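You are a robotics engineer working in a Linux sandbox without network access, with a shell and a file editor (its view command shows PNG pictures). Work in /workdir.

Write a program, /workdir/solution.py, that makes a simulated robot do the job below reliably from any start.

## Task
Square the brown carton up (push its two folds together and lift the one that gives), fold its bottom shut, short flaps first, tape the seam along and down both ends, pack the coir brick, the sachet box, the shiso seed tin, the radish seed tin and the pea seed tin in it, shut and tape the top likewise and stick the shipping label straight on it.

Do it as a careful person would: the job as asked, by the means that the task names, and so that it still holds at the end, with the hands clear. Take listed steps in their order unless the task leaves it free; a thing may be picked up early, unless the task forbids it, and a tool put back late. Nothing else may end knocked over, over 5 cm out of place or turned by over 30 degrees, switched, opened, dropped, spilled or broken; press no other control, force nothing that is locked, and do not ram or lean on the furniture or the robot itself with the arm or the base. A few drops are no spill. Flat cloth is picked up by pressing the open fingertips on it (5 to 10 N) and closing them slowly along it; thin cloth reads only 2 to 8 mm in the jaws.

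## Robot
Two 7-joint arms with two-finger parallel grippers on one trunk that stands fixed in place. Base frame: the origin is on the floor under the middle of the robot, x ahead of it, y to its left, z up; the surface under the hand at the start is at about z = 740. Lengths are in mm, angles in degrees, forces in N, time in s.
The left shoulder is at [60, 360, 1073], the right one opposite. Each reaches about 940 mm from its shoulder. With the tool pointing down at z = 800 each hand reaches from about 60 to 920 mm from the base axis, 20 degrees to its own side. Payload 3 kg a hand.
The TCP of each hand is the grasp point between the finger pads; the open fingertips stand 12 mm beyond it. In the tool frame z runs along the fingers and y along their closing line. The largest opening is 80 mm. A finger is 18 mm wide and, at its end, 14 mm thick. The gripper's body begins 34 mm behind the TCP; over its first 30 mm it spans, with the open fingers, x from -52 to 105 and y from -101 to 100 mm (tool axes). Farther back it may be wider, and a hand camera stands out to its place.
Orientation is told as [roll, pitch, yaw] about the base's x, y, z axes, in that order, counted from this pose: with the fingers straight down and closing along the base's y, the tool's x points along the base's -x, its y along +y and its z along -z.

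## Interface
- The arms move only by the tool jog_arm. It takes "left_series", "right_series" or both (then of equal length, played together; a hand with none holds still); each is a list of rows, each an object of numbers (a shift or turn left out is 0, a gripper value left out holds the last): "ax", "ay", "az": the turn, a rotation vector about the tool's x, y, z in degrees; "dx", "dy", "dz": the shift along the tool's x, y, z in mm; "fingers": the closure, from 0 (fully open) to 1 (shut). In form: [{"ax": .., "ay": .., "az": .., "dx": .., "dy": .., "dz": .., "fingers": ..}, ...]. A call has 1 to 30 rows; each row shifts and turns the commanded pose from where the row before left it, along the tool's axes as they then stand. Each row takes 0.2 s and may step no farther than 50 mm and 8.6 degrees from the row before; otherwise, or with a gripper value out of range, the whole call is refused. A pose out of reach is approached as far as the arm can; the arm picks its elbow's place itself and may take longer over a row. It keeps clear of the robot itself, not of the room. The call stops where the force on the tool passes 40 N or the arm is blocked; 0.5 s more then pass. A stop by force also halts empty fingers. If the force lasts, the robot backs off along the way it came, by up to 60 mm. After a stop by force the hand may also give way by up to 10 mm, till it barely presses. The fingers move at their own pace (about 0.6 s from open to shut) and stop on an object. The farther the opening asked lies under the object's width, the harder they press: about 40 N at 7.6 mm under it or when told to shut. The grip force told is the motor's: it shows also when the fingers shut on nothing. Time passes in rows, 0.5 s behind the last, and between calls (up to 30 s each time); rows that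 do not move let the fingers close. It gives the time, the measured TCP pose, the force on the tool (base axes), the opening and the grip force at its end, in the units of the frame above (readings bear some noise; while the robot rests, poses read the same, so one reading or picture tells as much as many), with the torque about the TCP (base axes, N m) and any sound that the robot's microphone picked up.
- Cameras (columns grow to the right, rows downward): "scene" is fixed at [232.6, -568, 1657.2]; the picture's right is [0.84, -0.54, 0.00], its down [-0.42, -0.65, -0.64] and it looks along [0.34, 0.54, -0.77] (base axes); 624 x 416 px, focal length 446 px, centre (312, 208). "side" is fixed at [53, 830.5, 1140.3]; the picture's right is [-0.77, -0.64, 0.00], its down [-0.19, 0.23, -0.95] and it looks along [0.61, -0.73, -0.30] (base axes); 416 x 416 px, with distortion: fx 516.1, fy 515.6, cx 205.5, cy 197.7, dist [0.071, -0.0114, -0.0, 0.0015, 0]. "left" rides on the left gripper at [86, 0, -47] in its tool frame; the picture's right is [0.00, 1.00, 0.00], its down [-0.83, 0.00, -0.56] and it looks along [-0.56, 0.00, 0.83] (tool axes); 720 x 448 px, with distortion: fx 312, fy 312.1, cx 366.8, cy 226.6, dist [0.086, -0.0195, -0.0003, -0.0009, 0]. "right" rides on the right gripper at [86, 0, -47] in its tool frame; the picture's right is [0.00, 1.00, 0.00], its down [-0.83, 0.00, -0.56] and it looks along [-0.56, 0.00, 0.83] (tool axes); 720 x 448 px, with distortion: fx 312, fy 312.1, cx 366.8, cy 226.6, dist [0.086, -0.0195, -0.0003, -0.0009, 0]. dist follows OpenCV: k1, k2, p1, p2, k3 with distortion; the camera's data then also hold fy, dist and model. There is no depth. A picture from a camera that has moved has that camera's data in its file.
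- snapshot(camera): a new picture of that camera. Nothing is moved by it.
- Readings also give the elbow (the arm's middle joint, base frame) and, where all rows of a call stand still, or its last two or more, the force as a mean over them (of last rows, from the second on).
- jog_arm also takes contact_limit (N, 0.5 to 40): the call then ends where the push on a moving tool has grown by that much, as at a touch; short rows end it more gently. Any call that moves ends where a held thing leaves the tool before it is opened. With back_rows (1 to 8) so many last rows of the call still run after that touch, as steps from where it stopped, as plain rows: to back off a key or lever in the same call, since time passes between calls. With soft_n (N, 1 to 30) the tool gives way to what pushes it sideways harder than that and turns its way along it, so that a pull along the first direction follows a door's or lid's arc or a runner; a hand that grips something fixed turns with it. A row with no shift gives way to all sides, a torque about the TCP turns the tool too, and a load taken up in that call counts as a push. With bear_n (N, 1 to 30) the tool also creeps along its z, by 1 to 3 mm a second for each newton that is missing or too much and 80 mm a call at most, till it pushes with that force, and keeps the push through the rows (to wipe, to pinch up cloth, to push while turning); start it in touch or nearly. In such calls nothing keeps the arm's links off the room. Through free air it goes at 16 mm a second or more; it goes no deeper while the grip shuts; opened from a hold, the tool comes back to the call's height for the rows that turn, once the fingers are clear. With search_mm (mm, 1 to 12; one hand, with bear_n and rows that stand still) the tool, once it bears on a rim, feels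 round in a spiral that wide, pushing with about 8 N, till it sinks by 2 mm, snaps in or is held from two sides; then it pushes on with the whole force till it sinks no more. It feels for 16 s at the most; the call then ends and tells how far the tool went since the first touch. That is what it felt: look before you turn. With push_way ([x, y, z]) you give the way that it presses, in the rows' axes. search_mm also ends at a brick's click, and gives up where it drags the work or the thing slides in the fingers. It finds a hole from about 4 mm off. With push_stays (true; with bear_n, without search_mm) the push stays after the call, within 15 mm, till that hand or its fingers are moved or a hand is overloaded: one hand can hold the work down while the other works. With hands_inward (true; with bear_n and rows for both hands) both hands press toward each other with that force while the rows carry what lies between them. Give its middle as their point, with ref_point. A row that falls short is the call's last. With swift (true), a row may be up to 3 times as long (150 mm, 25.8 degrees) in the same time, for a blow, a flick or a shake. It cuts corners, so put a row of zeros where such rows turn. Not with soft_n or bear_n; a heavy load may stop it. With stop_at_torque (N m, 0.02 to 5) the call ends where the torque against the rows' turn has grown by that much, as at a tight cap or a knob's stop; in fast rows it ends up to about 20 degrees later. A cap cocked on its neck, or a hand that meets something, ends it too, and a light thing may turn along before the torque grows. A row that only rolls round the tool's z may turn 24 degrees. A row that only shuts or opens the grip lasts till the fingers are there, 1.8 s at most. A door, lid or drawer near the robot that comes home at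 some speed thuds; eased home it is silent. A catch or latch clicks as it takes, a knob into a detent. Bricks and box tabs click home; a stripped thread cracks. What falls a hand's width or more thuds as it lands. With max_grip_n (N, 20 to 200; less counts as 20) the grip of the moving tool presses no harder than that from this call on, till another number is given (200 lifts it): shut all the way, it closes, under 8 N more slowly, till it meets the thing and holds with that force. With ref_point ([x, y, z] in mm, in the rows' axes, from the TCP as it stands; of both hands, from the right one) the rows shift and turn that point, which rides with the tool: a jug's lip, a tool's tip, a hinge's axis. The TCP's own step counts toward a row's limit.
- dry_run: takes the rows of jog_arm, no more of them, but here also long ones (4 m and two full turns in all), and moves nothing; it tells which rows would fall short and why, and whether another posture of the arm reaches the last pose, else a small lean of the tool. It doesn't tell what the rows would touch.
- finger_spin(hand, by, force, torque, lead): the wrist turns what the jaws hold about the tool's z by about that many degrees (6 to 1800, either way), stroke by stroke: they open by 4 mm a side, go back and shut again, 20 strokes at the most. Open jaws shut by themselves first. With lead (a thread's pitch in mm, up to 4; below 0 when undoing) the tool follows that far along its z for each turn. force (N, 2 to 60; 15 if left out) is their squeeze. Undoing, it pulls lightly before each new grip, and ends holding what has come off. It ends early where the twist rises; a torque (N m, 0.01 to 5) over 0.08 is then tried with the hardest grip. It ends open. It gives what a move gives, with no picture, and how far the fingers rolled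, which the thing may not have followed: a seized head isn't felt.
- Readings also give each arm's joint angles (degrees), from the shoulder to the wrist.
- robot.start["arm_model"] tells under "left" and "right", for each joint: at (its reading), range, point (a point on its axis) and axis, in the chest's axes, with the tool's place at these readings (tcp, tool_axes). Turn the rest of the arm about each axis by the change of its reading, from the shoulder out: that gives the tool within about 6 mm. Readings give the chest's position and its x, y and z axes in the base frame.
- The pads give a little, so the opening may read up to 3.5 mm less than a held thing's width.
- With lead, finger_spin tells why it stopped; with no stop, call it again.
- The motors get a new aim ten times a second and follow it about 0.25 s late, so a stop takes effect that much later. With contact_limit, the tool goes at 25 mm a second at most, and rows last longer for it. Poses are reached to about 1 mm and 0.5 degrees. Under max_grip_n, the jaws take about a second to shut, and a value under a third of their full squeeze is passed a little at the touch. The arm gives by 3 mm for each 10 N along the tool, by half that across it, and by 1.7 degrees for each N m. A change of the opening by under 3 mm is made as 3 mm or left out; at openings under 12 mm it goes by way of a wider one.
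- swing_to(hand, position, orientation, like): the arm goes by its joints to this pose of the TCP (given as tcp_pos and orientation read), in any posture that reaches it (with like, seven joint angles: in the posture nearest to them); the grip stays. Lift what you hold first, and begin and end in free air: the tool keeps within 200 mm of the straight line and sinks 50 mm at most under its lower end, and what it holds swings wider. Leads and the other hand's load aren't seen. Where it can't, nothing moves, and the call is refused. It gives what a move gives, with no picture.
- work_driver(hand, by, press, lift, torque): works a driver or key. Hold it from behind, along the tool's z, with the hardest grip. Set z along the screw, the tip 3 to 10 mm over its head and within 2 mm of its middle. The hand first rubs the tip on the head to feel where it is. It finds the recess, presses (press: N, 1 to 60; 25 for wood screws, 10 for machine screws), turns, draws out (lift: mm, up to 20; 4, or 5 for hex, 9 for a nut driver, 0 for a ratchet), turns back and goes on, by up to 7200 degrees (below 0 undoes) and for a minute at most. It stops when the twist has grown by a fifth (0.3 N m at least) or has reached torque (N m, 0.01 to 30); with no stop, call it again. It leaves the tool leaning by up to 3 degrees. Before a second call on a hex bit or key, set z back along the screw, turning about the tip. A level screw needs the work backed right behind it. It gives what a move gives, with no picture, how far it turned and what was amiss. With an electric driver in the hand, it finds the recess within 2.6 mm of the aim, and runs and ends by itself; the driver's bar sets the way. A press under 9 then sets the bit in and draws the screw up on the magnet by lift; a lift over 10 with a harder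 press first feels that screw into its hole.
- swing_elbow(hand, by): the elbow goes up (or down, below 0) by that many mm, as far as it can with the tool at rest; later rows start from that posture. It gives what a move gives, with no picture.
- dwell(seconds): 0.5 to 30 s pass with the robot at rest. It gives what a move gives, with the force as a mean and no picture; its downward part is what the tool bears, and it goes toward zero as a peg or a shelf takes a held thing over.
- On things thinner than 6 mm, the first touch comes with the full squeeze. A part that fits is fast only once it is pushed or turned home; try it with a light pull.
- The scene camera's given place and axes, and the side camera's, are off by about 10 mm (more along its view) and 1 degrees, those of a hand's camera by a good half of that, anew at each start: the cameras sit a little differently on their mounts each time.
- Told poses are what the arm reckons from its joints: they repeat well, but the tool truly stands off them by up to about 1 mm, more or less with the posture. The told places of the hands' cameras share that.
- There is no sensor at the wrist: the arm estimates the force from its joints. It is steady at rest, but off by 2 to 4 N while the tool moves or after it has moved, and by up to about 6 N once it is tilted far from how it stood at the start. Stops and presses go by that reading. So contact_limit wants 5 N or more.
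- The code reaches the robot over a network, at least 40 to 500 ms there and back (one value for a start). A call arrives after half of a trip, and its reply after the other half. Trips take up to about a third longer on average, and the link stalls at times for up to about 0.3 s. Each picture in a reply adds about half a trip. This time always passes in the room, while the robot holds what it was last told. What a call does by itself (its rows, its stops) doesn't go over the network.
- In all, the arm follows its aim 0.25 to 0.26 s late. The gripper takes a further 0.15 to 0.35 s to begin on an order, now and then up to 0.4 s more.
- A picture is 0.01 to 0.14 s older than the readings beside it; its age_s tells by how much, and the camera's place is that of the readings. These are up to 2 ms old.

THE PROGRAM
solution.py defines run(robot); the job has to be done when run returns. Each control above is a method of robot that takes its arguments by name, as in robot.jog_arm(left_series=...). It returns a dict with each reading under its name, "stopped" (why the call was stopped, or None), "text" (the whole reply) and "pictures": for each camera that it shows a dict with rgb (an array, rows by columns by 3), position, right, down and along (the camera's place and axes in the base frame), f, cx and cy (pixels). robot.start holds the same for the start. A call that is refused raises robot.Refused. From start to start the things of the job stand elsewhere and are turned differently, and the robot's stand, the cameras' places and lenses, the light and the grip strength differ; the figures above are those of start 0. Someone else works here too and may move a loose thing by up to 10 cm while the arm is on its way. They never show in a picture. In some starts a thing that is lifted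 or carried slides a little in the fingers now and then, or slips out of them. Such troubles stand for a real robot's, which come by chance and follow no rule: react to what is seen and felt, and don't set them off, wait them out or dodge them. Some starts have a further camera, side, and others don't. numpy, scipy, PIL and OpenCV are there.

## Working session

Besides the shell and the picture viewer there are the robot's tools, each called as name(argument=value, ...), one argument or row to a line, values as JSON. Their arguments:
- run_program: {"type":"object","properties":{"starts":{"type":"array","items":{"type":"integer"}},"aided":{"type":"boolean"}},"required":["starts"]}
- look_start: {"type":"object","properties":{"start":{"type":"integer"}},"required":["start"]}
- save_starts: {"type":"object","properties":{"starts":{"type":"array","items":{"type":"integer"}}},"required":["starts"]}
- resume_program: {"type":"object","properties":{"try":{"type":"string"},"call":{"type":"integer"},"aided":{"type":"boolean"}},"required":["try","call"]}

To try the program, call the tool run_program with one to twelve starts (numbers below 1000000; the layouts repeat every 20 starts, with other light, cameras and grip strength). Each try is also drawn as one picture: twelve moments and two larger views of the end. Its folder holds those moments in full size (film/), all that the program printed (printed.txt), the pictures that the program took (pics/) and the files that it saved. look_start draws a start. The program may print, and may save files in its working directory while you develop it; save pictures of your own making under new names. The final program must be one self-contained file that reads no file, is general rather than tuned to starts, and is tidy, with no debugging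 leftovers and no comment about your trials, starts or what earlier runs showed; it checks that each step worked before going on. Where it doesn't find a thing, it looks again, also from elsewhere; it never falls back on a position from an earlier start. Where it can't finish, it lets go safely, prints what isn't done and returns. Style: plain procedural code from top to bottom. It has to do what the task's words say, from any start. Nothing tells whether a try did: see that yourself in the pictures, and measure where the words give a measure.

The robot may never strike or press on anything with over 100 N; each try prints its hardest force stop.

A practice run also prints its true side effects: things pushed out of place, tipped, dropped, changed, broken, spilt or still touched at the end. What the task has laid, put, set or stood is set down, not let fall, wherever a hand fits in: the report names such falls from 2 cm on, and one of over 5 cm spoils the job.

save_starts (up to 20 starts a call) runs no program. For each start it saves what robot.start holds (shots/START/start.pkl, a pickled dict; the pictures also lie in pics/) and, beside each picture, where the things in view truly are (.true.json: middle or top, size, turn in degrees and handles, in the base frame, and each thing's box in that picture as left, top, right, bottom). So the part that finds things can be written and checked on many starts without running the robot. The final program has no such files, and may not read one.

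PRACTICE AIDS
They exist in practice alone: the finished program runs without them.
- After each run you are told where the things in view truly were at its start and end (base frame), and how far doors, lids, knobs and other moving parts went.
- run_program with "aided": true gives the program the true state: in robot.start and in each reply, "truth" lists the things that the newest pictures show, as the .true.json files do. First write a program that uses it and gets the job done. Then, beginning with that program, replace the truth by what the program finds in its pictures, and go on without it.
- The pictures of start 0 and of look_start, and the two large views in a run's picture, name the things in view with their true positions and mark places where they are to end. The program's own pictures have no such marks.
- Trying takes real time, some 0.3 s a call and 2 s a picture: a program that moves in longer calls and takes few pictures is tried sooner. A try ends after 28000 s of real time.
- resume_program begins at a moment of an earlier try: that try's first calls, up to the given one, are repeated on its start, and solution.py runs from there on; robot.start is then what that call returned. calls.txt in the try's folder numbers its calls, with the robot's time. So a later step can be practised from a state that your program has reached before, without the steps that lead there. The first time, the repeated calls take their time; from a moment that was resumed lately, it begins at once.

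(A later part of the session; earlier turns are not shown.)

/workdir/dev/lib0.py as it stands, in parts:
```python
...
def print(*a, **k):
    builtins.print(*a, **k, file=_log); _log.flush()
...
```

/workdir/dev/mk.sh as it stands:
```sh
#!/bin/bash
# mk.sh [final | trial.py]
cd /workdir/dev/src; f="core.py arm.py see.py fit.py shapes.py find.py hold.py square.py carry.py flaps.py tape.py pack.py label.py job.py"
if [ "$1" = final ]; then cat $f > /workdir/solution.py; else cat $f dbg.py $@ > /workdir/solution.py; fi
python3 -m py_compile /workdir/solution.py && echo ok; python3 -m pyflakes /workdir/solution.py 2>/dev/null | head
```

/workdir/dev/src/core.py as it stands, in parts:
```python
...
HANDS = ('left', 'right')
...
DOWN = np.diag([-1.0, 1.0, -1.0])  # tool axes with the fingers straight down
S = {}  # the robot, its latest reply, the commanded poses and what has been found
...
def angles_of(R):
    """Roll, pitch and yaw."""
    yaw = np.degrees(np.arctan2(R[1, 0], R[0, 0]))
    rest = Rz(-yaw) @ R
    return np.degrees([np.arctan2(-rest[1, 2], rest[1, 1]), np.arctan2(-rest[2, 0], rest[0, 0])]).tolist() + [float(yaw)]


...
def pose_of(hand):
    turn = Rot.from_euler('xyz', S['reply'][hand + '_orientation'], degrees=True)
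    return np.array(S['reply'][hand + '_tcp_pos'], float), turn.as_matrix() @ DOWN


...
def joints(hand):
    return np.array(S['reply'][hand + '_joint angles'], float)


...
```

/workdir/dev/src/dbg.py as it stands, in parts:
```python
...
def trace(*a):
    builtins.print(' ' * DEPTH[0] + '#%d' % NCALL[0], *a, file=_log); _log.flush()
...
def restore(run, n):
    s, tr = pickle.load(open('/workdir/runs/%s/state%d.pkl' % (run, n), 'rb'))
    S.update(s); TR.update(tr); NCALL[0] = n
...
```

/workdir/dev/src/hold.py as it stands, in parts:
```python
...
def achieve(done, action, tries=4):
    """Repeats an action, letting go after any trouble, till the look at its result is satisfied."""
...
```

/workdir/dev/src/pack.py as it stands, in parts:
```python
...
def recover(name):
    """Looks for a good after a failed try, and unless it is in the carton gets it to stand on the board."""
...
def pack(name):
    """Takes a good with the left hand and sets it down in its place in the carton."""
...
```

```bash
cd /workdir/dev/src; cat find.py
```

```text
# ---------------------------------------------------------------- looking for things

FITS = 0.6  # a thing counts as found where it fits better than this
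VIEWPOINTS = [(V(-120, 0, 290), 0), (V(-10, 110, 270), -70), (V(-190, 40, 240), -15), (V(-10, -110, 270), 70), (V(30, 0, 290), 0)]
LOW_VIEWPOINTS = [(V(-154, 184, 220), -50), (V(0, 240, 220), -90), (V(184, 154, 220), -125)]


def looking_at(hand, target, viewpoint, farthest=580):
    """The pose in which a hand's camera looks at a place from a viewpoint: an offset from it, and a heading."""
    offset, heading = viewpoint[0] * V(1, SIDE[hand], 1), viewpoint[1] * SIDE[hand]
    target = np.clip(V(*target[:2], 770), V(460, -480, 0), V(farthest, 450, 999))
    return place(frame(-offset, Rz(heading) @ V(-1, 0, 0)) @ Ry(34.2), V(86, 0, -47), target + offset)


def look_round(targets, viewpoints, farthest=580):
    """Takes pictures from these viewpoints round each hand's target."""
    ways = {hand: [looking_at(hand, target, viewpoint, farthest) for viewpoint in viewpoints] for hand, target in targets.items()}
    get_ready(ways)
    views = {hand: [] for hand in ways}
    for k in range(len(viewpoints)):
        with suppress(FellShort):
            move({hand: [way[k]] for hand, way in ways.items()})
        for hand in ways:
            views[hand].append(snap(hand))
    return views


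def look_of(name):
    return S['upturned'].get(name, LOOKS[name])


def find(hand, name, guess, views, reach=130):
    """Finds a thing in these pictures or else in new ones from elsewhere, and notes where it is."""
    look = look_of(name)
    quality, figures = locate(look, guess, views, reach)
    for viewpoint in VIEWPOINTS:
        if quality < FITS:
            ready(hand, [looking_at(hand, guess, viewpoint)])
            quality, figures = locate(look, guess, [snap(hand)], 250)
    if quality < FITS:
        raise Trouble('the %s is not to be seen' % name)
    S['at'][name] = figures


def approach(hand, name, opening, way_for):
    """Takes a hand through the first two poses of the way to a thing, till that is seen to stay in place. Gives the way."""
    stays = False
    for _ in range(5):
        was = S['at'][name]
        ready(hand, way_for(was))
        go(hand, way_for(was)[1], opening=opening)
        if stays:
            return way_for(was)
        settle()
        there = S['reply']
        find(hand, name, was, [snap(hand)])
        stays = (abs(S['at'][name] - was) < 8).all()
        if stays and S['reply'] is there:
            return way_for(S['at'][name])
    raise Trouble('the %s does not stay in its place' % name)


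def table_grey(views, middle):
    grid = plan_grid(V(*middle[:2], TABLE), 220, 10)
    colours = [sample(view['rgb'], project(view, grid))[sample(view['seen'], project(view, grid)) > 0.9] for view in views]
    return np.median(np.concatenate(colours), 0)


def calibrate(hand, names, guess, views):
    """Learns how a hand's camera is off, from the things that show clearly in its views. Gives the views corrected."""
    S['grey'][hand] = table_grey(views, guess)
    found = [(LOOKS[name], *locate(LOOKS[name], S['at'].get(name, guess), views[:1], 160)) for name in names]
    clear = [(thing, figures) for thing, quality, figures in found if quality > FITS]
    things, guesses = zip((LOOKS['flat'], carton_guess('flat')), *clear)
    _, errors, share = fit_all(things, guesses, views)
    if share < 0.3 or len(things) < 2:
        raise Trouble('the views of the %s camera do not agree' % hand)
    S['camera error'][hand] = errors[hand]
    return [corrected(view, errors[hand]) for view in views]


def survey():
    """Looks at both sides of the table from all round, calibrates the hands' cameras and finds the things."""
    middles = {hand: V(540, 370 * SIDE[hand], 0) for hand in HANDS}
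    S['at'], S['camera error'] = {}, {}
    ready_both([[looking_at(hand, middles[hand], (V(-150, 0, 310), 0)) for hand in HANDS]])
    set_opening(HANDS, 80)
    first = {hand: [snap(hand)] for hand in HANDS}
    S['grey'] = {hand: table_grey(first[hand], middles[hand]) for hand in HANDS}
    middles['left'] = np.median([locate(LOOKS[name], middles['left'], first['left'], 250)[1] for name in GOODS], 0) * V(1, 1, 0)
    find('right', 'tape gun', middles['right'], first['right'], 250)
    find('right', 'label', S['at']['tape gun'] * V(1, 1, 0) + V(25, -175, 0), first['right'], 75)
    middles['right'], S['shelf'] = (S['at']['tape gun'] + S['at']['label']) / 2, S['at']['label'][0] + 45
    views = look_round(middles, VIEWPOINTS)
    find_carton()
    for hand, names in ('left', list(GOODS)), ('right', ['tape gun', 'label']):
        views[hand] = calibrate(hand, names, middles[hand], views[hand])
        for name in names:
            find(hand, name, S['at'].get(name, middles[hand]), views[hand], 160)
    under_goods = V(*np.mean([S['at'][name][:2] for name in GOODS], 0), S['at']['sachet box'][2])
    find('left', 'picking board', under_goods, views['left'], 60)
    x, gun = S['at']['label'][0], clear_of_feeder(S['at']['tape gun'], 3)
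    S['spot'], S['gun home'], S['seen at'] = V(np.clip(550, x - 100, x + 15), gun[1] + 272, 0), S['at']['tape gun'].copy(), None


def carton_guess(form):
    return V(*S['centre'][:2], S['heading'], S['skew'], *S['flaps'])[:len(LOOKS[form]['spread'])]


def silhouette(parts, view):
    solid = np.zeros_like(view['seen'])
    for part in parts:
        cv2.fillConvexPoly(solid, cv2.convexHull(np.int32(project(view, part).clip(-2000, 2000) * 16)), 1, shift=4)
    return solid


def past(parts, view):
    """The same picture, with what these parts cover masked out."""
    return dict(view, seen=view['seen'] * (1 - silhouette(parts, view)))


def carton_top():
    body, *top_flaps = LOOKS[S['form']]['shape'](*carton_guess(S['form']))
    return [body[1::2], *top_flaps]


def coverage(parts, views, colour):
    """The pixels of a colour that the parts cover, less those of other colours."""
    return sum(np.vdot(silhouette(parts, view) * view['seen'], likeness(view, colour) - 0.5) for view in views)


def locate_carton(form, views, reach, turn):
    """Finds the carton in one of its forms, and tries every angle for each flap on its top."""
    _, figures = locate(dict(LOOKS[form], turn=turn), carton_guess(form), views, reach)
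    for k in range(4, len(figures)):
        trials = [np.where(np.arange(8) == k, angle, figures) for angle in [figures[k], *range(-90, 91, 6)]]
        scores = [coverage(LOOKS[form]['shape'](*trial), views, 'card') for trial in trials]
        if max(scores) > scores[0] + 150:
            figures = trials[np.argmax(scores)]
    return *fit(LOOKS[form], figures, views), form


def look_at_carton(forms, shift, reach, turn):
    """Looks down on the carton from both sides, and notes how it stands if it fits one of these forms."""
    ready_both([[(S['centre'] + V(shift, 230 * side, 1075), Rx(-20 * side) @ Rz(-90 * side) @ DOWN) for side in (1, -1)]])
    set_opening(['left'] if S['pinching'] else HANDS, 80)
    S['views'] = [snap(hand) for hand in HANDS]
    quality, figures, form = max((locate_carton(form, S['views'], reach, turn) for form in forms), key=lambda found: found[0])
    if quality > FITS:
        x, y, heading, skew, *angles = np.pad(figures, (0, 8 - len(figures)))
        S.update(centre=V(x, y, 0), heading=nearest(heading, -5, 180), skew=skew, flaps=np.minimum(angles, 90))
        S['form'], S['top'], S['seen at'] = form, TOPS.get(form), S['reply']


def find_carton(*new_forms):
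    """Gives the carton's pose. If a hand has moved since it was last seen, looks for it, in its last form or a new one."""
    for scope in ((-20, 130, 36), (-80, 250, 90), (30, 250, 90)):
        if S['seen at'] is not S['reply']:
            look_at_carton({S['form'], *new_forms}, *scope)
    if S['seen at'] is not S['reply']:
        raise Trouble('the carton is not to be seen')
    return flat(S['centre'], S['heading'])


def has_form(form):
    find_carton(form)
    return S['form'] == form


def make_sure_of_carton():
    """Looks from where the hands are whether someone has moved the carton."""
    guess = carton_guess(S['form'])
    quality, figures = locate(LOOKS[S['form']], guess, [snap(hand) for hand in HANDS])
    if quality > 0.5 and np.linalg.norm(figures[:2] - guess[:2]) > 12:
        raise Trouble('the carton has been moved')
```

```bash
cd /workdir/dev; ./mk.sh; cat rep.sh; ls /workdir/runs/144_start807/pics | sed -n '/^5[3-9].*png/p' | tr '\n' ' '
```

```text
ok
#!/bin/bash
# rep.sh NNN : digest of a batch
cd /workdir/runs; for d in $1_*; do echo == $d; cat $d/printed.txt | cut -c1-200; grep -E "TROUBLE|CRASH|END|refused|tight|heard|stopped|labelled T|MOVED|calibrated|out of reach" $d/log.txt | grep -vE "MOVED (coir|sachet|shiso|radish|pea|spare tape|shipping)|changed by as much" | cut -c1-260 | head -${2:-14}; done; date
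536_left.png 537_right.png 549_left.png 550_right.png 554_left.png 555_right.png 568_left.png 569_right.png 577_left.png 578_left.png 579_right.png 582_left.png 599_left.png 
```

run_program(
  starts=[807],
  aided=true,
)

```text
start 807: the program ran to its end; ended at 1824 s after 1085 calls; force stops 0; side effects: none; picture: runs/145_start807/film.png
truly, at the start (base frame, mm): brown carton middle [410.0, 105.0, 742.0], turned -90.0 degrees; coir brick middle [385.0, 419.0, 763.0], turned 76.0 degrees; brown carton inside top [365.0, 105.0, 818.0], turned -90.0 degrees; sachet box middle [519.0, 379.0, 761.0], turned 69.0 degrees; shiso seed tin middle [567.0, 463.0, 766.0], turned 65.0 degrees; radish seed tin middle [479.0, 489.0, 766.0], turned 75.0 degrees; pea seed tin middle [391.0, 515.0, 766.0], turned 85.0 degrees; shipping label middle [472.0, -400.0, 815.0], turned -90.0 degrees; brown carton back top flap middle [499.0, -45.0, 751.0], turned to 0.0 degrees (shut 90.0, open 0.0); carton leaflet middle [735.0, -190.0, 873.0], turned -90.0 degrees; picking board middle [465.0, 443.0, 743.0], turned 73.0 degrees; brown carton front top flap middle [499.0, 105.0, 742.0], turned to 0.0 degrees (shut 90.0, open 0.0); brown carton left top flap middle [495.0, 140.0, 748.0], turned to 0.0 degrees (shut 90.0, open 0.0); brown carton back wall middle [410.0, -45.0, 751.0], turned to 178.0 degrees (shut 90.0, open 0.0); brown carton right wall middle [410.0, -80.0, 744.0], turned to 2.0 degrees (shut 90.0, open 0.0); brown carton left wall middle [410.0, 140.0, 748.0], turned to 2.0 degrees (shut 90.0, open 0.0)
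truly, at the end (base frame, mm): brown carton middle [453.0, 108.0, 792.0], turned 28.0 degrees; coir brick middle [503.0, 75.0, 763.0], turned 29.0 degrees; brown carton inside top [490.0, 41.0, 748.0], turned 28.0 degrees; sachet box middle [451.0, 54.0, 761.0], turned 30.0 degrees; shiso seed tin middle [494.0, -12.0, 766.0], turned -98.0 degrees; radish seed tin middle [472.0, 78.0, 798.0], turned -33.0 degrees; pea seed tin middle [500.0, 30.0, 803.0], turned -18.0 degrees; shipping label middle [510.0, 14.0, 845.0], turned -62.0 degrees; brown carton back top flap middle [511.0, 8.0, 843.0], turned to 90.1 degrees (shut 90.0, open 0.0); brown carton front top flap middle [471.0, 75.0, 843.0], turned to 90.2 degrees (shut 90.0, open 0.0); brown carton left top flap middle [426.0, 7.0, 839.0], turned to 89.9 degrees (shut 90.0, open 0.0); red tape gun middle [444.0, -238.0, 769.0], turned 1.0 degrees; brown carton right top flap middle [557.0, 75.0, 839.0], turned to 90.0 degrees (shut 90.0, open 0.0); brown carton back wall middle [529.0, -25.0, 792.0], turned to 91.5 degrees (shut 90.0, open 0.0); brown carton left wall middle [393.0, -12.0, 792.0], turned to 88.5 degrees (shut 90.0, open 0.0); brown carton right wall middle [590.0, 94.0, 792.0], turned to 88.5 degrees (shut 90.0, open 0.0)
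truly, parts that move: brown carton back top flap turns from 90 (shut) to 0 (open) degrees: 0 at the start, -115.7 to 90.3 on the way, 90.1 at the end; brown carton front top flap turns from 90 (shut) to 0 (open) degrees: 0 at the start, -119.3 to 90.3 on the way, 90.2 at the end; brown carton left top flap turns from 90 (shut) to 0 (open) degrees: 0 at the start, -127 to 148.4 on the way, 89.9 at the end; brown carton back wall turns from 90 (shut) to 0 (open) degrees: 178 at the start, 45 to 178 on the way, 91.5 at the end; brown carton right wall turns from 90 (shut) to 0 (open) degrees: 2 at the start, 2 to 135 on the way, 88.5 at the end; brown carton left wall turns from 90 (shut) to 0 (open) degrees: 2 at the start, 2 to 135 on the way, 88.5 at the end; brown carton left bottom flap turns from 90 (shut) to 0 (open) degrees: 0 at the start, 0 to 149 on the way, 89.7 at the end; brown carton right top flap turns from 90 (shut) to 0 (open) degrees: -0 at the start, -125.6 to 155.2 on the way, 90 at the end
The carton is packed, taped and labelled.
```

```bash
cd /workdir/dev; grep -n -E "pack |TROUBLE|stray|grip" ../runs/145_start807/log.txt | cut -c1-220 | head -20; ls ../runs/145_start807/state*.pkl | tr '\n' ' ' | sed 's#../runs/145_start807/##g'
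python3 - <<'E'
from PIL import Image
import glob
d='/workdir/runs/144_start807/pics/'
import os
fs=sorted(f for f in os.listdir(d) if f.endswith('left.png') and 570<int(f[:3])<625)
print(fs)
W=Image.new('RGB',(1440,896))
for i,f in enumerate(fs[:16]):
    W.paste(Image.open(d+f).resize((360,224)),((i%4)*360,(i//4)*224))
W.save('/tmp/m.png')
E
```

```text
71:#520 pack coir brick t=891
75:#547 pack sachet box t=933
80:#581 pack shiso seed tin t=983
85:#614 pack radish seed tin t=1032
90: #636 TROUBLE stopped in row 4 (left hand): the held thing left the tool; the commanded pose is now the measured one [('pack', 1725), ('follow', 877), ('go', 188), ('move', 181)] L [480.6 492.1 894.4] [-1.8  0.6  0.4]
95: #663 stray upright [475.8 492.1   1.1] q 1.93 true {'centre': [476.0, 491.0, 766.0], 'yaw': 73.0, 'tilt': 0} local [-336.3  296.8    0. ]
96:#663 pack radish seed tin t=1100
101:#700 pack pea seed tin t=1154
state0.pkl state122.pkl state141.pkl state159.pkl state182.pkl state203.pkl state291.pkl state309.pkl state329.pkl state393.pkl state434.pkl state462.pkl state480.pkl state49.pkl state500.pkl state520.pkl state547.pkl state581.pkl state614.pkl state637.pkl state641.pkl state663.pkl state700.pkl state738.pkl state758.pkl state775.pkl state798.pkl state862.pkl state882.pkl state902.pkl state93.pkl state989.pkl ['577_left.png', '578_left.png', '582_left.png', '599_left.png', '605_left.png', '610_left.png', '612_left.png', '614_left.png', '616_left.png', '618_left.png']
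```

View /tmp/m.png

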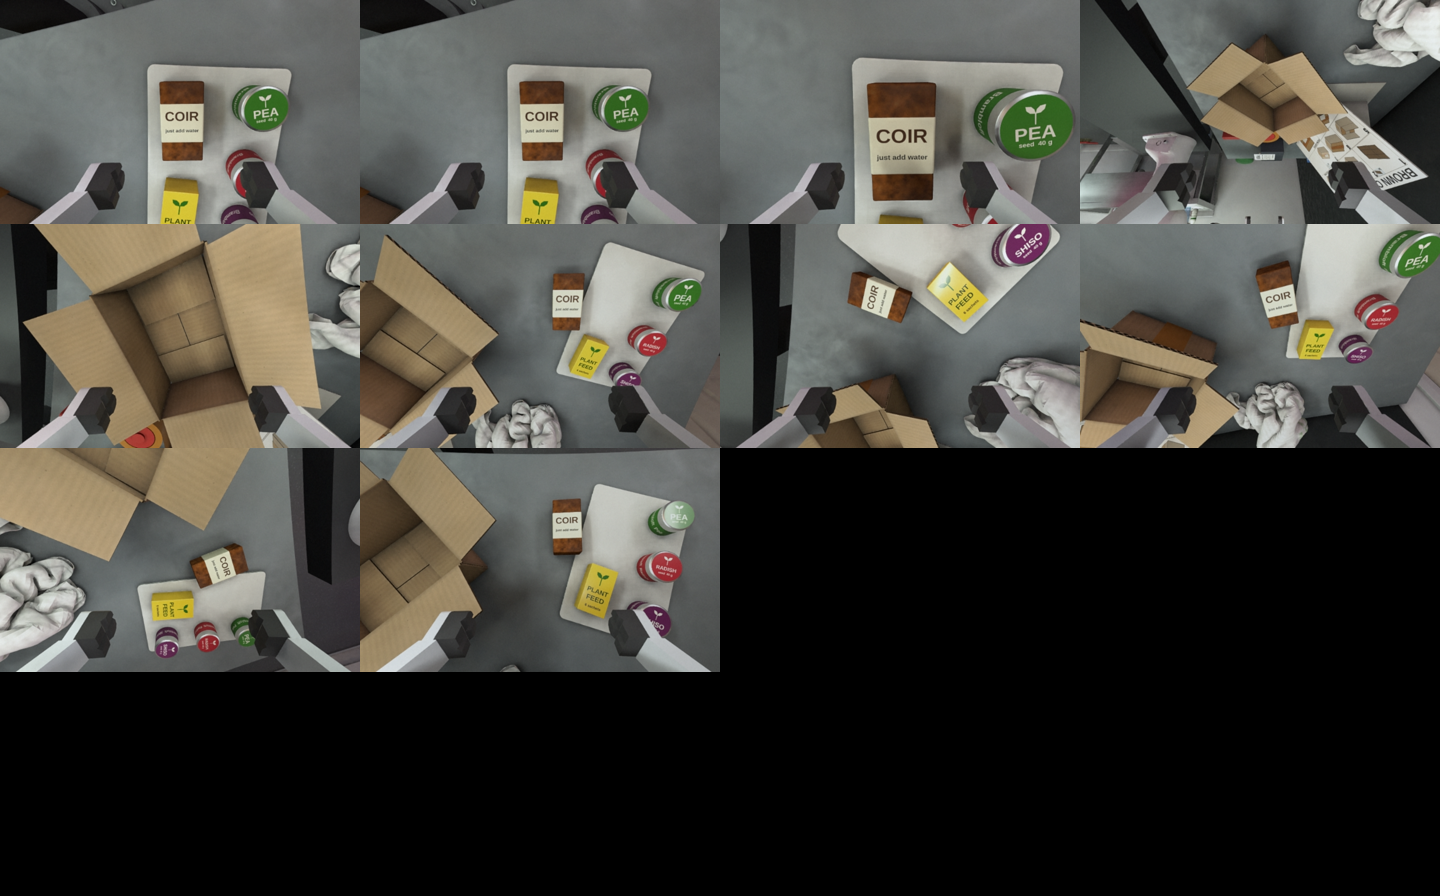

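```bash
cd /workdir/dev; cat > src/t1.py <<'E'
def trial():
    restore("145_start807", 520); S['seen at'] = None; S['upturned'] = {}
    for hand in HANDS: S[hand] = pose_of(hand)
    S['astray'].add('coir brick'); S['at']['coir brick'][:2] = S['left'][0][:2]
    trace(S['left'], joints('left'))
    _go = go
    def going(hand, *poses, **k):
        try: return _go(hand, *poses, **k)
        except FellShort:
            trace('short', poses[-1][0], angles_of(poses[-1][1] @ DOWN), joints(hand), S['reply']['text'][:300]); raise
    globals()['go'] = going
    try:
        achieve(lambda: 'coir brick' in S['packed'], lambda: (recover('coir brick'), pack('coir brick')), 2)
    except Failure as f: trace('FAILED', f)
E
./mk.sh t1.py
```

```text
ok
```

resume_program(
  try="144_start807",
  call=539,
  aided=true,
)

```text
start 807: the program ran to its end; ended at 1004 s after 67 calls; force stops 0; side effects: none; picture: runs/146_start807/film.png
truly, at the start (base frame, mm): brown carton middle [410.0, 105.0, 742.0], turned -90.0 degrees; coir brick middle [385.0, 419.0, 763.0], turned 76.0 degrees; brown carton inside top [365.0, 105.0, 818.0], turned -90.0 degrees; sachet box middle [519.0, 379.0, 761.0], turned 69.0 degrees; shiso seed tin middle [567.0, 463.0, 766.0], turned 65.0 degrees; radish seed tin middle [479.0, 489.0, 766.0], turned 75.0 degrees; pea seed tin middle [391.0, 515.0, 766.0], turned 85.0 degrees; shipping label middle [472.0, -400.0, 815.0], turned -90.0 degrees; brown carton back top flap middle [499.0, -45.0, 751.0], turned to 0.0 degrees (shut 90.0, open 0.0); carton leaflet middle [735.0, -190.0, 873.0], turned -90.0 degrees; picking board middle [465.0, 443.0, 743.0], turned 73.0 degrees; brown carton front top flap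 middle [499.0, 105.0, 742.0], turned to 0.0 degrees (shut 90.0, open 0.0); brown carton left top flap middle [495.0, 140.0, 748.0], turned to 0.0 degrees (shut 90.0, open 0.0); brown carton back wall middle [410.0, -45.0, 751.0], turned to 178.0 degrees (shut 90.0, open 0.0); brown carton right wall middle [410.0, -80.0, 744.0], turned to 2.0 degrees (shut 90.0, open 0.0); brown carton left wall middle [410.0, 140.0, 748.0], turned to 2.0 degrees (shut 90.0, open 0.0)
truly, at the end (base frame, mm): brown carton middle [432.0, -14.0, 792.0], turned 130.0 degrees; coir brick middle [402.0, 329.0, 760.0], turned 90.0 degrees; brown carton inside top [491.0, 36.0, 748.0], turned 130.0 degrees; sachet box middle [519.0, 379.0, 761.0], turned 69.0 degrees; shiso seed tin middle [567.0, 463.0, 766.0], turned 65.0 degrees; radish seed tin middle [479.0, 489.0, 766.0], turned 75.0 degrees; pea seed tin middle [391.0, 515.0, 766.0], turned 85.0 degrees; shipping label middle [472.0, -400.0, 815.0], turned -90.0 degrees; picking board middle [465.0, 443.0, 743.0], turned 73.0 degrees; brown carton front top flap middle [406.0, -37.0, 858.0], turned to -67.1 degrees (shut 90.0, open 0.0); brown carton left top flap middle [587.0, -75.0, 850.0], turned to -73.6 degrees (shut 90.0, open 0.0); brown carton right top flap middle [393.0, 149.0, 851.0], turned to -71.5 degrees (shut 90.0, open 0.0); red tape gun middle [443.0, -235.0, 769.0], turned 1.0 degrees; brown carton left wall middle [562.0, -48.0, 792.0], turned to 88.5 degrees (shut 90.0, open 0.0); brown carton right wall middle [418.0, 123.0, 792.0], turned to 88.5 degrees (shut 90.0, open 0.0); carton leaflet middle [735.0, -190.0, 873.0], turned -90.0 degrees
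truly, parts that move: brown carton back top flap turns from 90 (shut) to 0 (open) degrees: 0 at the start, -115.9 to 1.5 on the way, -66.2 at the end; brown carton front top flap turns from 90 (shut) to 0 (open) degrees: 0 at the start, -117.5 to 1.4 on the way, -67.1 at the end; brown carton left top flap turns from 90 (shut) to 0 (open) degrees: 0 at the start, -127.9 to 0 on the way, -73.6 at the end; brown carton back wall turns from 90 (shut) to 0 (open) degrees: 178 at the start, 45 to 178 on the way, 91.5 at the end; brown carton right wall turns from 90 (shut) to 0 (open) degrees: 2 at the start, 2 to 135 on the way, 88.5 at the end; brown carton left wall turns from 90 (shut) to 0 (open) degrees: 2 at the start, 2 to 135 on the way, 88.5 at the end; brown carton left bottom flap turns from 90 (shut) to 0 (open) degrees: 0 at the start, 0 to 148.1 on the way, 89.8 at the end; brown carton right bottom flap turns from 90 (shut) to 0 (open) degrees: -0 at the start, -0 to 151.5 on the way, 89.8 at the end
```

```bash
cd /workdir/runs; cat 146_*/log.txt | cut -c1-700
```

```text
#520 (array([ 430.9,  279.7, 1000.5]), array([[-0.9, -0.1, -0.4],
       [-0.1,  1. ,  0.1],
       [ 0.4,  0.1, -0.9]])) [ 109.1   41.7 -104.7  134.6   32.5   88.   -12. ]
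#520 recover coir brick t=914
 #521 MOVED coir brick [385.0, 419.0, 763.0] 76.0 -> [402.0, 329.0, 760.0] 90.0 5
 #527 carton upright [489.8  38.  -49.4  -0.7 -65.  -67.2 -71.8 -74.8] true [432.0, -14.0, 792.0] 130.0/90 baT=-66 frT=-67 leT=-74 riT=-72
 #530 in carton False []
 #543 stray upright [399.7 329.2  90.7] q 0.38 true {'centre': [402.0, 329.0, 760.0], 'yaw': 90.0, 'tilt': 5} local [-279.8  121.     0. ]
 #543 fetch coir brick t=944
  #543 grip (np.float64(0.6919969091587603), -26) clear 24
  #543 grip (np.float64(-16.701391198621423), -26) clear 6
  #544 tight left -7/3
  #548 ['left hand out of reach, approached as far as the arm can: row 3 (row 3: joint 4 at its end (1 is at the shoulder); short by 13.0 mm and 0.0 degrees)']
  #548 TROUBLE a hand fell short of its aim [('fetch', 1648), ('ready', 379), ('get_ready', 375), ('move', 178)] L [391.8 405.6 957. ] [0.5 1.1 1.4] R [ 466.2 -189.6 1075. ] [-1.9 -2.  -0.4]
#549 let_go t=955
 #550 ['left hand out of reach, approached as far as the arm can: row 1 (row 1: joint 4 at its end (1 is at the shoulder); short by 8.0 mm and 0.0 degrees)']
 #550 short [376.5 405.2 988.5] [0.4, -26.000000000000004, 0.6] [ 120.9   73.5 -111.3  173.7   90.2   61.1  -61.1] clock: 956.4
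left_tcp_pos: [391.9, 406.0, 961.7]
left_orientation: [0.4, -26.0, 0.6]
left_force: [0.2, 1.3, -0.2]
left_torque: [-0.33, -0.11, -0.35]
left_gripper_width: 80.0
left_grasp_force: 0.0
left_joint angles: [120.9, 73.5, -111.3, 173.7, 90.2, 61.1, -61.1]
left_elbow: [-24.9, 68.0, 1191.1]
lef
#551 recover coir brick t=958
 #560 carton upright [489.8  37.7 -49.4  -0.5 -65.3 -67.  -71.7 -74.3] true [432.0, -14.0, 792.0] 130.0/90 baT=-66 frT=-67 leT=-74 riT=-72
 #565 in carton False []
 #579 stray upright [400.6 328.2  90. ] q 0.47 true {'centre': [402.0, 329.0, 760.0], 'yaw': 90.0, 'tilt': 5} local [-278.7  121.1    0. ]
 #579 fetch coir brick t=992
  #579 grip (np.float64(0.010111485827749789), -26) clear 25
  #579 grip (np.float64(-16.701391198621423), -26) clear 6
  #580 tight left -6/3
  #584 ['left hand out of reach, approached as far as the arm can: row 3 (row 3: joint 4 at its end (1 is at the shoulder); short by 10.0 mm and 0.0 degrees)']
  #584 TROUBLE a hand fell short of its aim [('fetch', 1648), ('ready', 379), ('get_ready', 375), ('move', 178)] L [390.8 405.8 954.7] [ 1.7 -0.8 -0.1] R [ 469.8 -192.  1075. ] [-1.1 -2.  -0.3]
#585 let_go t=1002
 #586 ['left hand out of reach, approached as far as the arm can: row 1 (row 1: joint 4 at its end (1 is at the shoulder); short by 8.0 mm and 0.0 degrees)']
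 #586 short [375.7 405.6 986.3] [0.3999999999999999, -25.599999999999994, -0.09999999999999998] [ 121.    72.5 -111.3  173.9   90.1   60.6  -62.1] clock: 1002.9
left_tcp_pos: [390.1, 406.0, 958.6]
left_orientation: [0.3, -25.6, -0.1]
left_force: [1.1, 1.8, 0.2]
left_torque: [-0.44, 0.06, -0.39]
left_gripper_width: 80.0
left_grasp_force: 0.1
left_joint angles: [121.0, 72.5, -111.3, 173.9, 90.1, 60.6, -62.1]
left_elbow: [-25.1, 69.8, 1197.0]
lef
#587 FAILED a hand fell short of its aim
#587 END t=1004 cpu 9
```

```bash
cd /workdir/dev; ls; cat ed.py; ls ../runs | tail -n 45 | tr '\n' ' '; grep -n "def off_board" -A8 src/*.py; grep -n "def ground" -A5 src/*.py; grep -h "stray" ../runs/1[0-4]*_start*/log.txt | cut -c1-190 | tail -n 60
```

```text
arm.py
b1.py
b2.py
c1.py
c10.py
c2.py
c3.py
c4.py
c5.py
c6.py
c7.py
c8.py
c9.py
cl0.py
e1.py
e10.py
e11.py
e12.py
e13.py
e14.py
e15.py
e16.py
e17.py
e18.py
e19.py
e2.py
e20.py
e21.py
e22.py
e23.py
e24.py
e25.py
e26.py
e27.py
e28.py
e29.py
e3.py
e30.py
e31.py
e32.py
e33.py
e34.py
e35.py
e36.py
e37.py
e38.py
e39.py
e4.py
e5.py
e6.py
e7.py
e8.py
e9.py
ed.py
end0.py
final_v1.py
final_v2.py
final_v3.py
fl0.py
gl.sh
gun0.py
h1.py
h2.py
h3.py
h4.py
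h5.py
h6.py
k1.py
k10.py
k11.py
k12.py
k13.py
k14.py
k15.py
k16.py
k17.py
k18.py
k19.py
k2.py
k20.py
k21.py
k3.py
k4.py
k5.py
k6.py
k7.py
k8.py
k9.py
kin.py
kin2.py
kin_stub.py
last.sh
lay.py
lay2.py
layouts.pkl
layouts.py
lg.sh
lib0.py
lint.py
mk.sh
mk2.sh
mont.py
off.py
off2.py
pack_snug.py
recov.py
rep.sh
see_sift.py
sq0.py
src
src_aided
src_v2
sw.py
t_drag.py
t_drop.py
tapes.py
tl.pkl
tl.py
tl2.pkl
tl2.py
tl3.py
top.py
top2.py
tp.py
truth_all.pkl
v1.py
v2.py
v3.py
vh.py
vis.py
def sub(f, old, new):
    s = open('/workdir/dev/src/' + f).read(); assert s.count(old) == 1, (f, old, s.count(old)); open('/workdir/dev/src/' + f, 'w').write(s.replace(old, new))
def cut(f, a, b, new):
    s = open('/workdir/dev/src/' + f).read(); i = s.index(a); j = s.index(b, i) if b else len(s); open('/workdir/dev/src/' + f, 'w').write(s[:i] + new + s[j:])
136_start608 136_start611 136_start613 136_start614 136_start619 137_start521 138_start521 139_start521 139_start525 139_start527 139_start529 139_start533 139_start603 140_start700 140_start701 140_start702 140_start704 140_start705 140_start707 140_start710 140_start713 141_start705 142_start706 142_start708 142_start709 142_start711 142_start712 142_start714 142_start715 142_start716 142_start717 142_start719 143_start711 144_start801 144_start803 144_start805 144_start807 144_start809 144_start813 144_start814 144_start818 144_start820 144_start826 145_start807 146_start807 src/shapes.py:32:def off_board(points):
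src/shapes.py-33-    return outside(points, lying_at(S['at']['picking board']), 95, 140)
src/shapes.py-34-
src/shapes.py-35-
src/shapes.py-36-def ground(x, y):
src/shapes.py-37-    """The height of what a good stands on there."""
src/shapes.py-38-    return TABLE if 'picking board' in S['at'] and off_board(V(x, y, 0)) > 0 else BOARD_TOP
src/shapes.py-39-
src/shapes.py-40-
src/shapes.py:36:def ground(x, y):
src/shapes.py-37-    """The height of what a good stands on there."""
src/shapes.py-38-    return TABLE if 'picking board' in S['at'] and off_board(V(x, y, 0)) > 0 else BOARD_TOP
src/shapes.py-39-
src/shapes.py-40-
src/shapes.py-41-def rigid(colour, clear, turn, *parts, height=lambda x, y: 0):
 #1094 stray upturned [423.9 395.1  76.7] q 1.09 true {'centre': [424.0, 395.0, 766.0], 'yaw': 150.0, 'tilt': 180} local [-306.5  247.6    0. ]
 #1179 stray upright [550.  268.   -0.3] q 2.28 true {'centre': [549.0, 267.0, 760.0], 'yaw': 14.0, 'tilt': 0} local [-124.5  241.2    0. ]
 #1217 stray upright [423.  395.5  77.7] q 1.74 true {'centre': [423.0, 396.0, 766.0], 'yaw': 14.0, 'tilt': 0} local [-303.9  249.9    0. ]
 #1273 stray upright [422.9 395.   76.4] q 1.81 true {'centre': [423.0, 395.0, 766.0], 'yaw': 14.0, 'tilt': 0} local [-303.7  249.7    0. ]
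 #1361 stray on its side [540.4 162.4  49.3] q 1.26 true {'centre': [539.0, 162.0, 767.0], 'yaw': -41.0, 'tilt': 88} local [-60.1 156.9   0. ]
 #1403 stray on its side [422.7 394.8  48.2] q 0.83 true {'centre': [422.0, 395.0, 773.0], 'yaw': -42.0, 'tilt': 88} local [-303.6  249.2    0. ]
 #1422 stray on its side [396.6 364.5  49.9] q 0.96 true {'centre': [396.0, 365.0, 772.0], 'yaw': -38.0, 'tilt': 88} local [-302.4  209.2    0. ]
 #1456 stray upright [368.8 299.5  50.1] q 1.69 true {'centre': [369.0, 300.0, 760.0], 'yaw': 6.0, 'tilt': 0} local [-279.4  142.2    0. ]
 #1495 stray upright [422.3 396.5  77.9] q 1.48 true {'centre': [422.0, 396.0, 766.0], 'yaw': 6.0, 'tilt': 0} local [-305.6  249.4    0. ]
 #609 stray upright [438.  420.1  77.1] q 0.40 true {'centre': [438.0, 420.0, 763.0], 'yaw': 77.0, 'tilt': 0} local [-317.2  209.4    0. ]
 #651 stray upright [438.1 424.2  76.8] q 0.38 true {'centre': [438.0, 424.0, 763.0], 'yaw': 76.0, 'tilt': 0} local [-324.   217.2    0. ]
 #733 stray upright [495.4 401.1  77.2] q 0.38 true {'centre': [495.0, 401.0, 761.0], 'yaw': 77.0, 'tilt': 0} local [-270.2  272.9    0. ]
 #774 stray upright [495.5 400.9  77.3] q 0.47 true {'centre': [495.0, 401.0, 761.0], 'yaw': 77.0, 'tilt': 0} local [-269.3  273.2    0. ]
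 #652 stray upright [445.7 377.7  77.4] q 0.38 true {'centre': [445.0, 377.0, 763.0], 'yaw': 77.0, 'tilt': 0} local [-274.   174.4    0. ]
 #732 stray upright [511.9 364.5  70.5] q 0.54 true {'centre': [511.0, 364.0, 761.0], 'yaw': 70.0, 'tilt': 0} local [-218.5  217.7    0. ]
 #814 stray on its side [494.8 376.5 -13.2] q 0.92 true {'centre': [494.0, 376.0, 773.0], 'yaw': 71.0, 'tilt': 88} local [-236.2  213.2    0. ]
 #834 stray upright [452.2 388.9 -12.9] q 1.41 true {'centre': [452.0, 389.0, 766.0], 'yaw': -4.0, 'tilt': 0} local [-273.8  189.7    0. ]
 #877 stray on its side [487.2 377.6 257.4] q 0.91 true {'centre': [487.0, 378.0, 773.0], 'yaw': -16.0, 'tilt': 88} local [-258.9  228.5    0. ]
 #900 stray upright [498.5 417.3 257.4] q 1.38 true {'centre': [498.0, 417.0, 766.0], 'yaw': -75.0, 'tilt': 0} local [-279.   264.6    0. ]
 #929 stray upright [498.4 416.8 258.9] q 1.55 true {'centre': [498.0, 417.0, 766.0], 'yaw': -75.0, 'tilt': 0} local [-278.5  264.2    0. ]
 #1010 stray on its side [490.8 382.2  69.9] q 0.93 true {'centre': [490.0, 382.0, 773.0], 'yaw': 160.0, 'tilt': 88} local [-257.1  235.2    0. ]
 #1032 stray upright [467.2 323.2  71.6] q 1.56 true {'centre': [467.0, 327.0, 765.0], 'yaw': 169.0, 'tilt': 14} local [-232.7  176.5    0. ]
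 #1067 stray upright [488.4 374.3  74.4] q 1.71 true {'centre': [488.0, 374.0, 766.0], 'yaw': 169.0, 'tilt': 0} local [-253.1  227.9    0. ]
 #1096 stray upright [488.6 374.1  74.8] q 1.88 true {'centre': [488.0, 374.0, 766.0], 'yaw': 169.0, 'tilt': 0} local [-252.8  227.6    0. ]
 #1181 stray on its side [487.9 374.5 209.6] q 0.97 true {'centre': [488.0, 374.0, 773.0], 'yaw': -62.0, 'tilt': 88} local [-253.6  227.7    0. ]
 #1201 stray upright [526.7 396.  211.1] q 1.83 true {'centre': [525.0, 395.0, 766.0], 'yaw': -106.0, 'tilt': 0} local [-240.9  270.2    0. ]
 #1250 stray on its side [558.3 271.5 311.5] q 0.95 true {'centre': [558.0, 271.0, 767.0], 'yaw': -139.0, 'tilt': 88} local [-130.2  250.2    0. ]
 #1285 stray on its side [576.9 343.4 310.8] q 0.87 true {'centre': [577.0, 343.0, 773.0], 'yaw': -140.0, 'tilt': 88} local [-158.8  318.5    0. ]
 #1305 stray upright [546.7 374.5 310.2] q 1.64 true {'centre': [546.0, 374.0, 766.0], 'yaw': -148.0, 'tilt': 0} local [-201.8  324.1    0. ]
 #1335 stray upright [547.1 374.6 311.1] q 1.71 true {'centre': [546.0, 374.0, 766.0], 'yaw': -148.0, 'tilt': 0} local [-201.4  324.3    0. ]
    achieve(lambda: 'tape gun' not in S['astray'], recover_gun, 9)
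    achieve(lambda: 'tape gun' not in S['astray'], recover_gun, 9)
    achieve(lambda: 'tape gun' not in S['astray'], recover_gun, 9)
    achieve(lambda: 'tape gun' not in S['astray'], recover_gun, 9)
    achieve(lambda: 'tape gun' not in S['astray'], recover_gun, 9)
 #547 stray upright [585.7 498.7   4.8] q 0.46 true {'centre': [586.0, 498.0, 763.0], 'yaw': 5.0, 'tilt': 0} local [-319.   323.8    0. ]
 #558 stray upright [732.6 361.8   0.3] q 1.36 true {'centre': [732.0, 361.0, 766.0], 'yaw': 90.0, 'tilt': 0} local [-187.6  402.7    0. ]
 #607 stray upright [734.  358.3   1.2] q 1.32 true {'centre': [734.0, 358.0, 766.0], 'yaw': 91.0, 'tilt': 0} local [-184.1  401.3    0. ]
 #652 stray upright [715.4 303.6   1.2] q 1.79 true {'centre': [715.0, 303.0, 766.0], 'yaw': 91.0, 'tilt': 0} local [-155.1  351.5    0. ]
 #774 stray upright [554.  345.2   0.5] q 1.72 true {'centre': [553.0, 345.0, 766.0], 'yaw': 106.0, 'tilt': 0} local [-291.5  259.5    0. ]
 #500 stray upright [649.5 357.9  11.5] q 0.33 true {'centre': [649.0, 357.0, 763.0], 'yaw': -168.0, 'tilt': 0} local [-213.7  313.8    0. ]
 #601 stray upright [634.2 499.3   5. ] q 0.79 true {'centre': [634.0, 499.0, 761.0], 'yaw': -175.0, 'tilt': 0} local [-325.7  400.6    0. ]
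 #549 stray upright [605.3 321.5  38.5] q 0.50 true {'centre': [605.0, 322.0, 761.0], 'yaw': 38.0, 'tilt': 0} local [-166.  237.    0.]
 #598 stray upturned [609.9 105.1  -1.2] q 1.36 true {'centre': [610.0, 104.0, 760.0], 'yaw': -74.0, 'tilt': 180} local [-89.1 147.1   0. ]
 #636 stray upturned [600.5 242.  -85.5] q 1.29 true {'centre': [601.0, 242.0, 766.0], 'yaw': -103.0, 'tilt': 180} local [-182.1  268.7    0. ]
 #709 stray upright [610.8 324.9  -4.1] q 1.91 true {'centre': [611.0, 324.0, 766.0], 'yaw': 24.0, 'tilt': 0} local [-228.3  253.2    0. ]
 #657 stray upright [563.7 313.5   1.6] q 1.97 true {'centre': [563.0, 313.0, 766.0], 'yaw': -140.0, 'tilt': 0} local [-208.3  233.4    0. ]
 #664 stray upright [502.5 348.3   2. ] q 1.73 true {'centre': [501.0, 347.0, 766.0], 'yaw': 53.0, 'tilt': 0} local [-208.5  200.4    0. ]
 #718 stray upright [505.3 346.3   0.6] q 1.92 true {'centre': [504.0, 345.0, 766.0], 'yaw': 54.0, 'tilt': 0} local [-205.3  201.3    0. ]
 #555 stray upright [425.6 398.5  36.8] q 0.26 true {'centre': [425.0, 399.0, 763.0], 'yaw': 37.0, 'tilt': 0} local [-365.3  221.9    0. ]
 #673 stray upright [596.6 154.9  -3.3] q 1.96 true {'centre': [597.0, 155.0, 760.0], 'yaw': 1.0, 'tilt': 0} local [-63.6 190.1   0. ]
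 #715 stray upright [518.  284.3  32. ] q 1.80 true {'centre': [517.0, 285.0, 766.0], 'yaw': -107.0, 'tilt': 0} local [-211.8  220.3    0. ]
 #717 stray upright [505.4 346.2   1.5] q 1.87 true {'centre': [504.0, 345.0, 766.0], 'yaw': 54.0, 'tilt': 0} local [-205.8  200.9    0. ]
 #782 stray upright [587.  439.9  31.4] q 0.30 true {'centre': [586.0, 440.0, 763.0], 'yaw': 31.0, 'tilt': 0} local [-325.5  322.3    0. ]
 #545 stray upright [494.1 372.    6.6] q 0.44 true {'centre': [494.0, 372.0, 761.0], 'yaw': -173.0, 'tilt': 0} local [-322.1  222.8    0. ]
 #606 stray upright [610.4 405.3   0.5] q 1.94 true {'centre': [609.0, 406.0, 766.0], 'yaw': 39.0, 'tilt': 0} local [-257.   325.5    0. ]
 #482 stray upright [579.8 253.7 -82.2] q 0.36 true {'centre': [579.0, 254.0, 763.0], 'yaw': 98.0, 'tilt': 0} local [-214.2  212.9    0. ]
 #663 stray upright [475.8 492.1   1.1] q 1.93 true {'centre': [476.0, 491.0, 766.0], 'yaw': 73.0, 'tilt': 0} local [-336.3  296.8    0. ]
 #543 stray upright [399.7 329.2  90.7] q 0.38 true {'centre': [402.0, 329.0, 760.0], 'yaw': 90.0, 'tilt': 5} local [-279.8  121.     0. ]
 #579 stray upright [400.6 328.2  90. ] q 0.47 true {'centre': [402.0, 329.0, 760.0], 'yaw': 90.0, 'tilt': 5} local [-278.7  121.1    0. ]
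```

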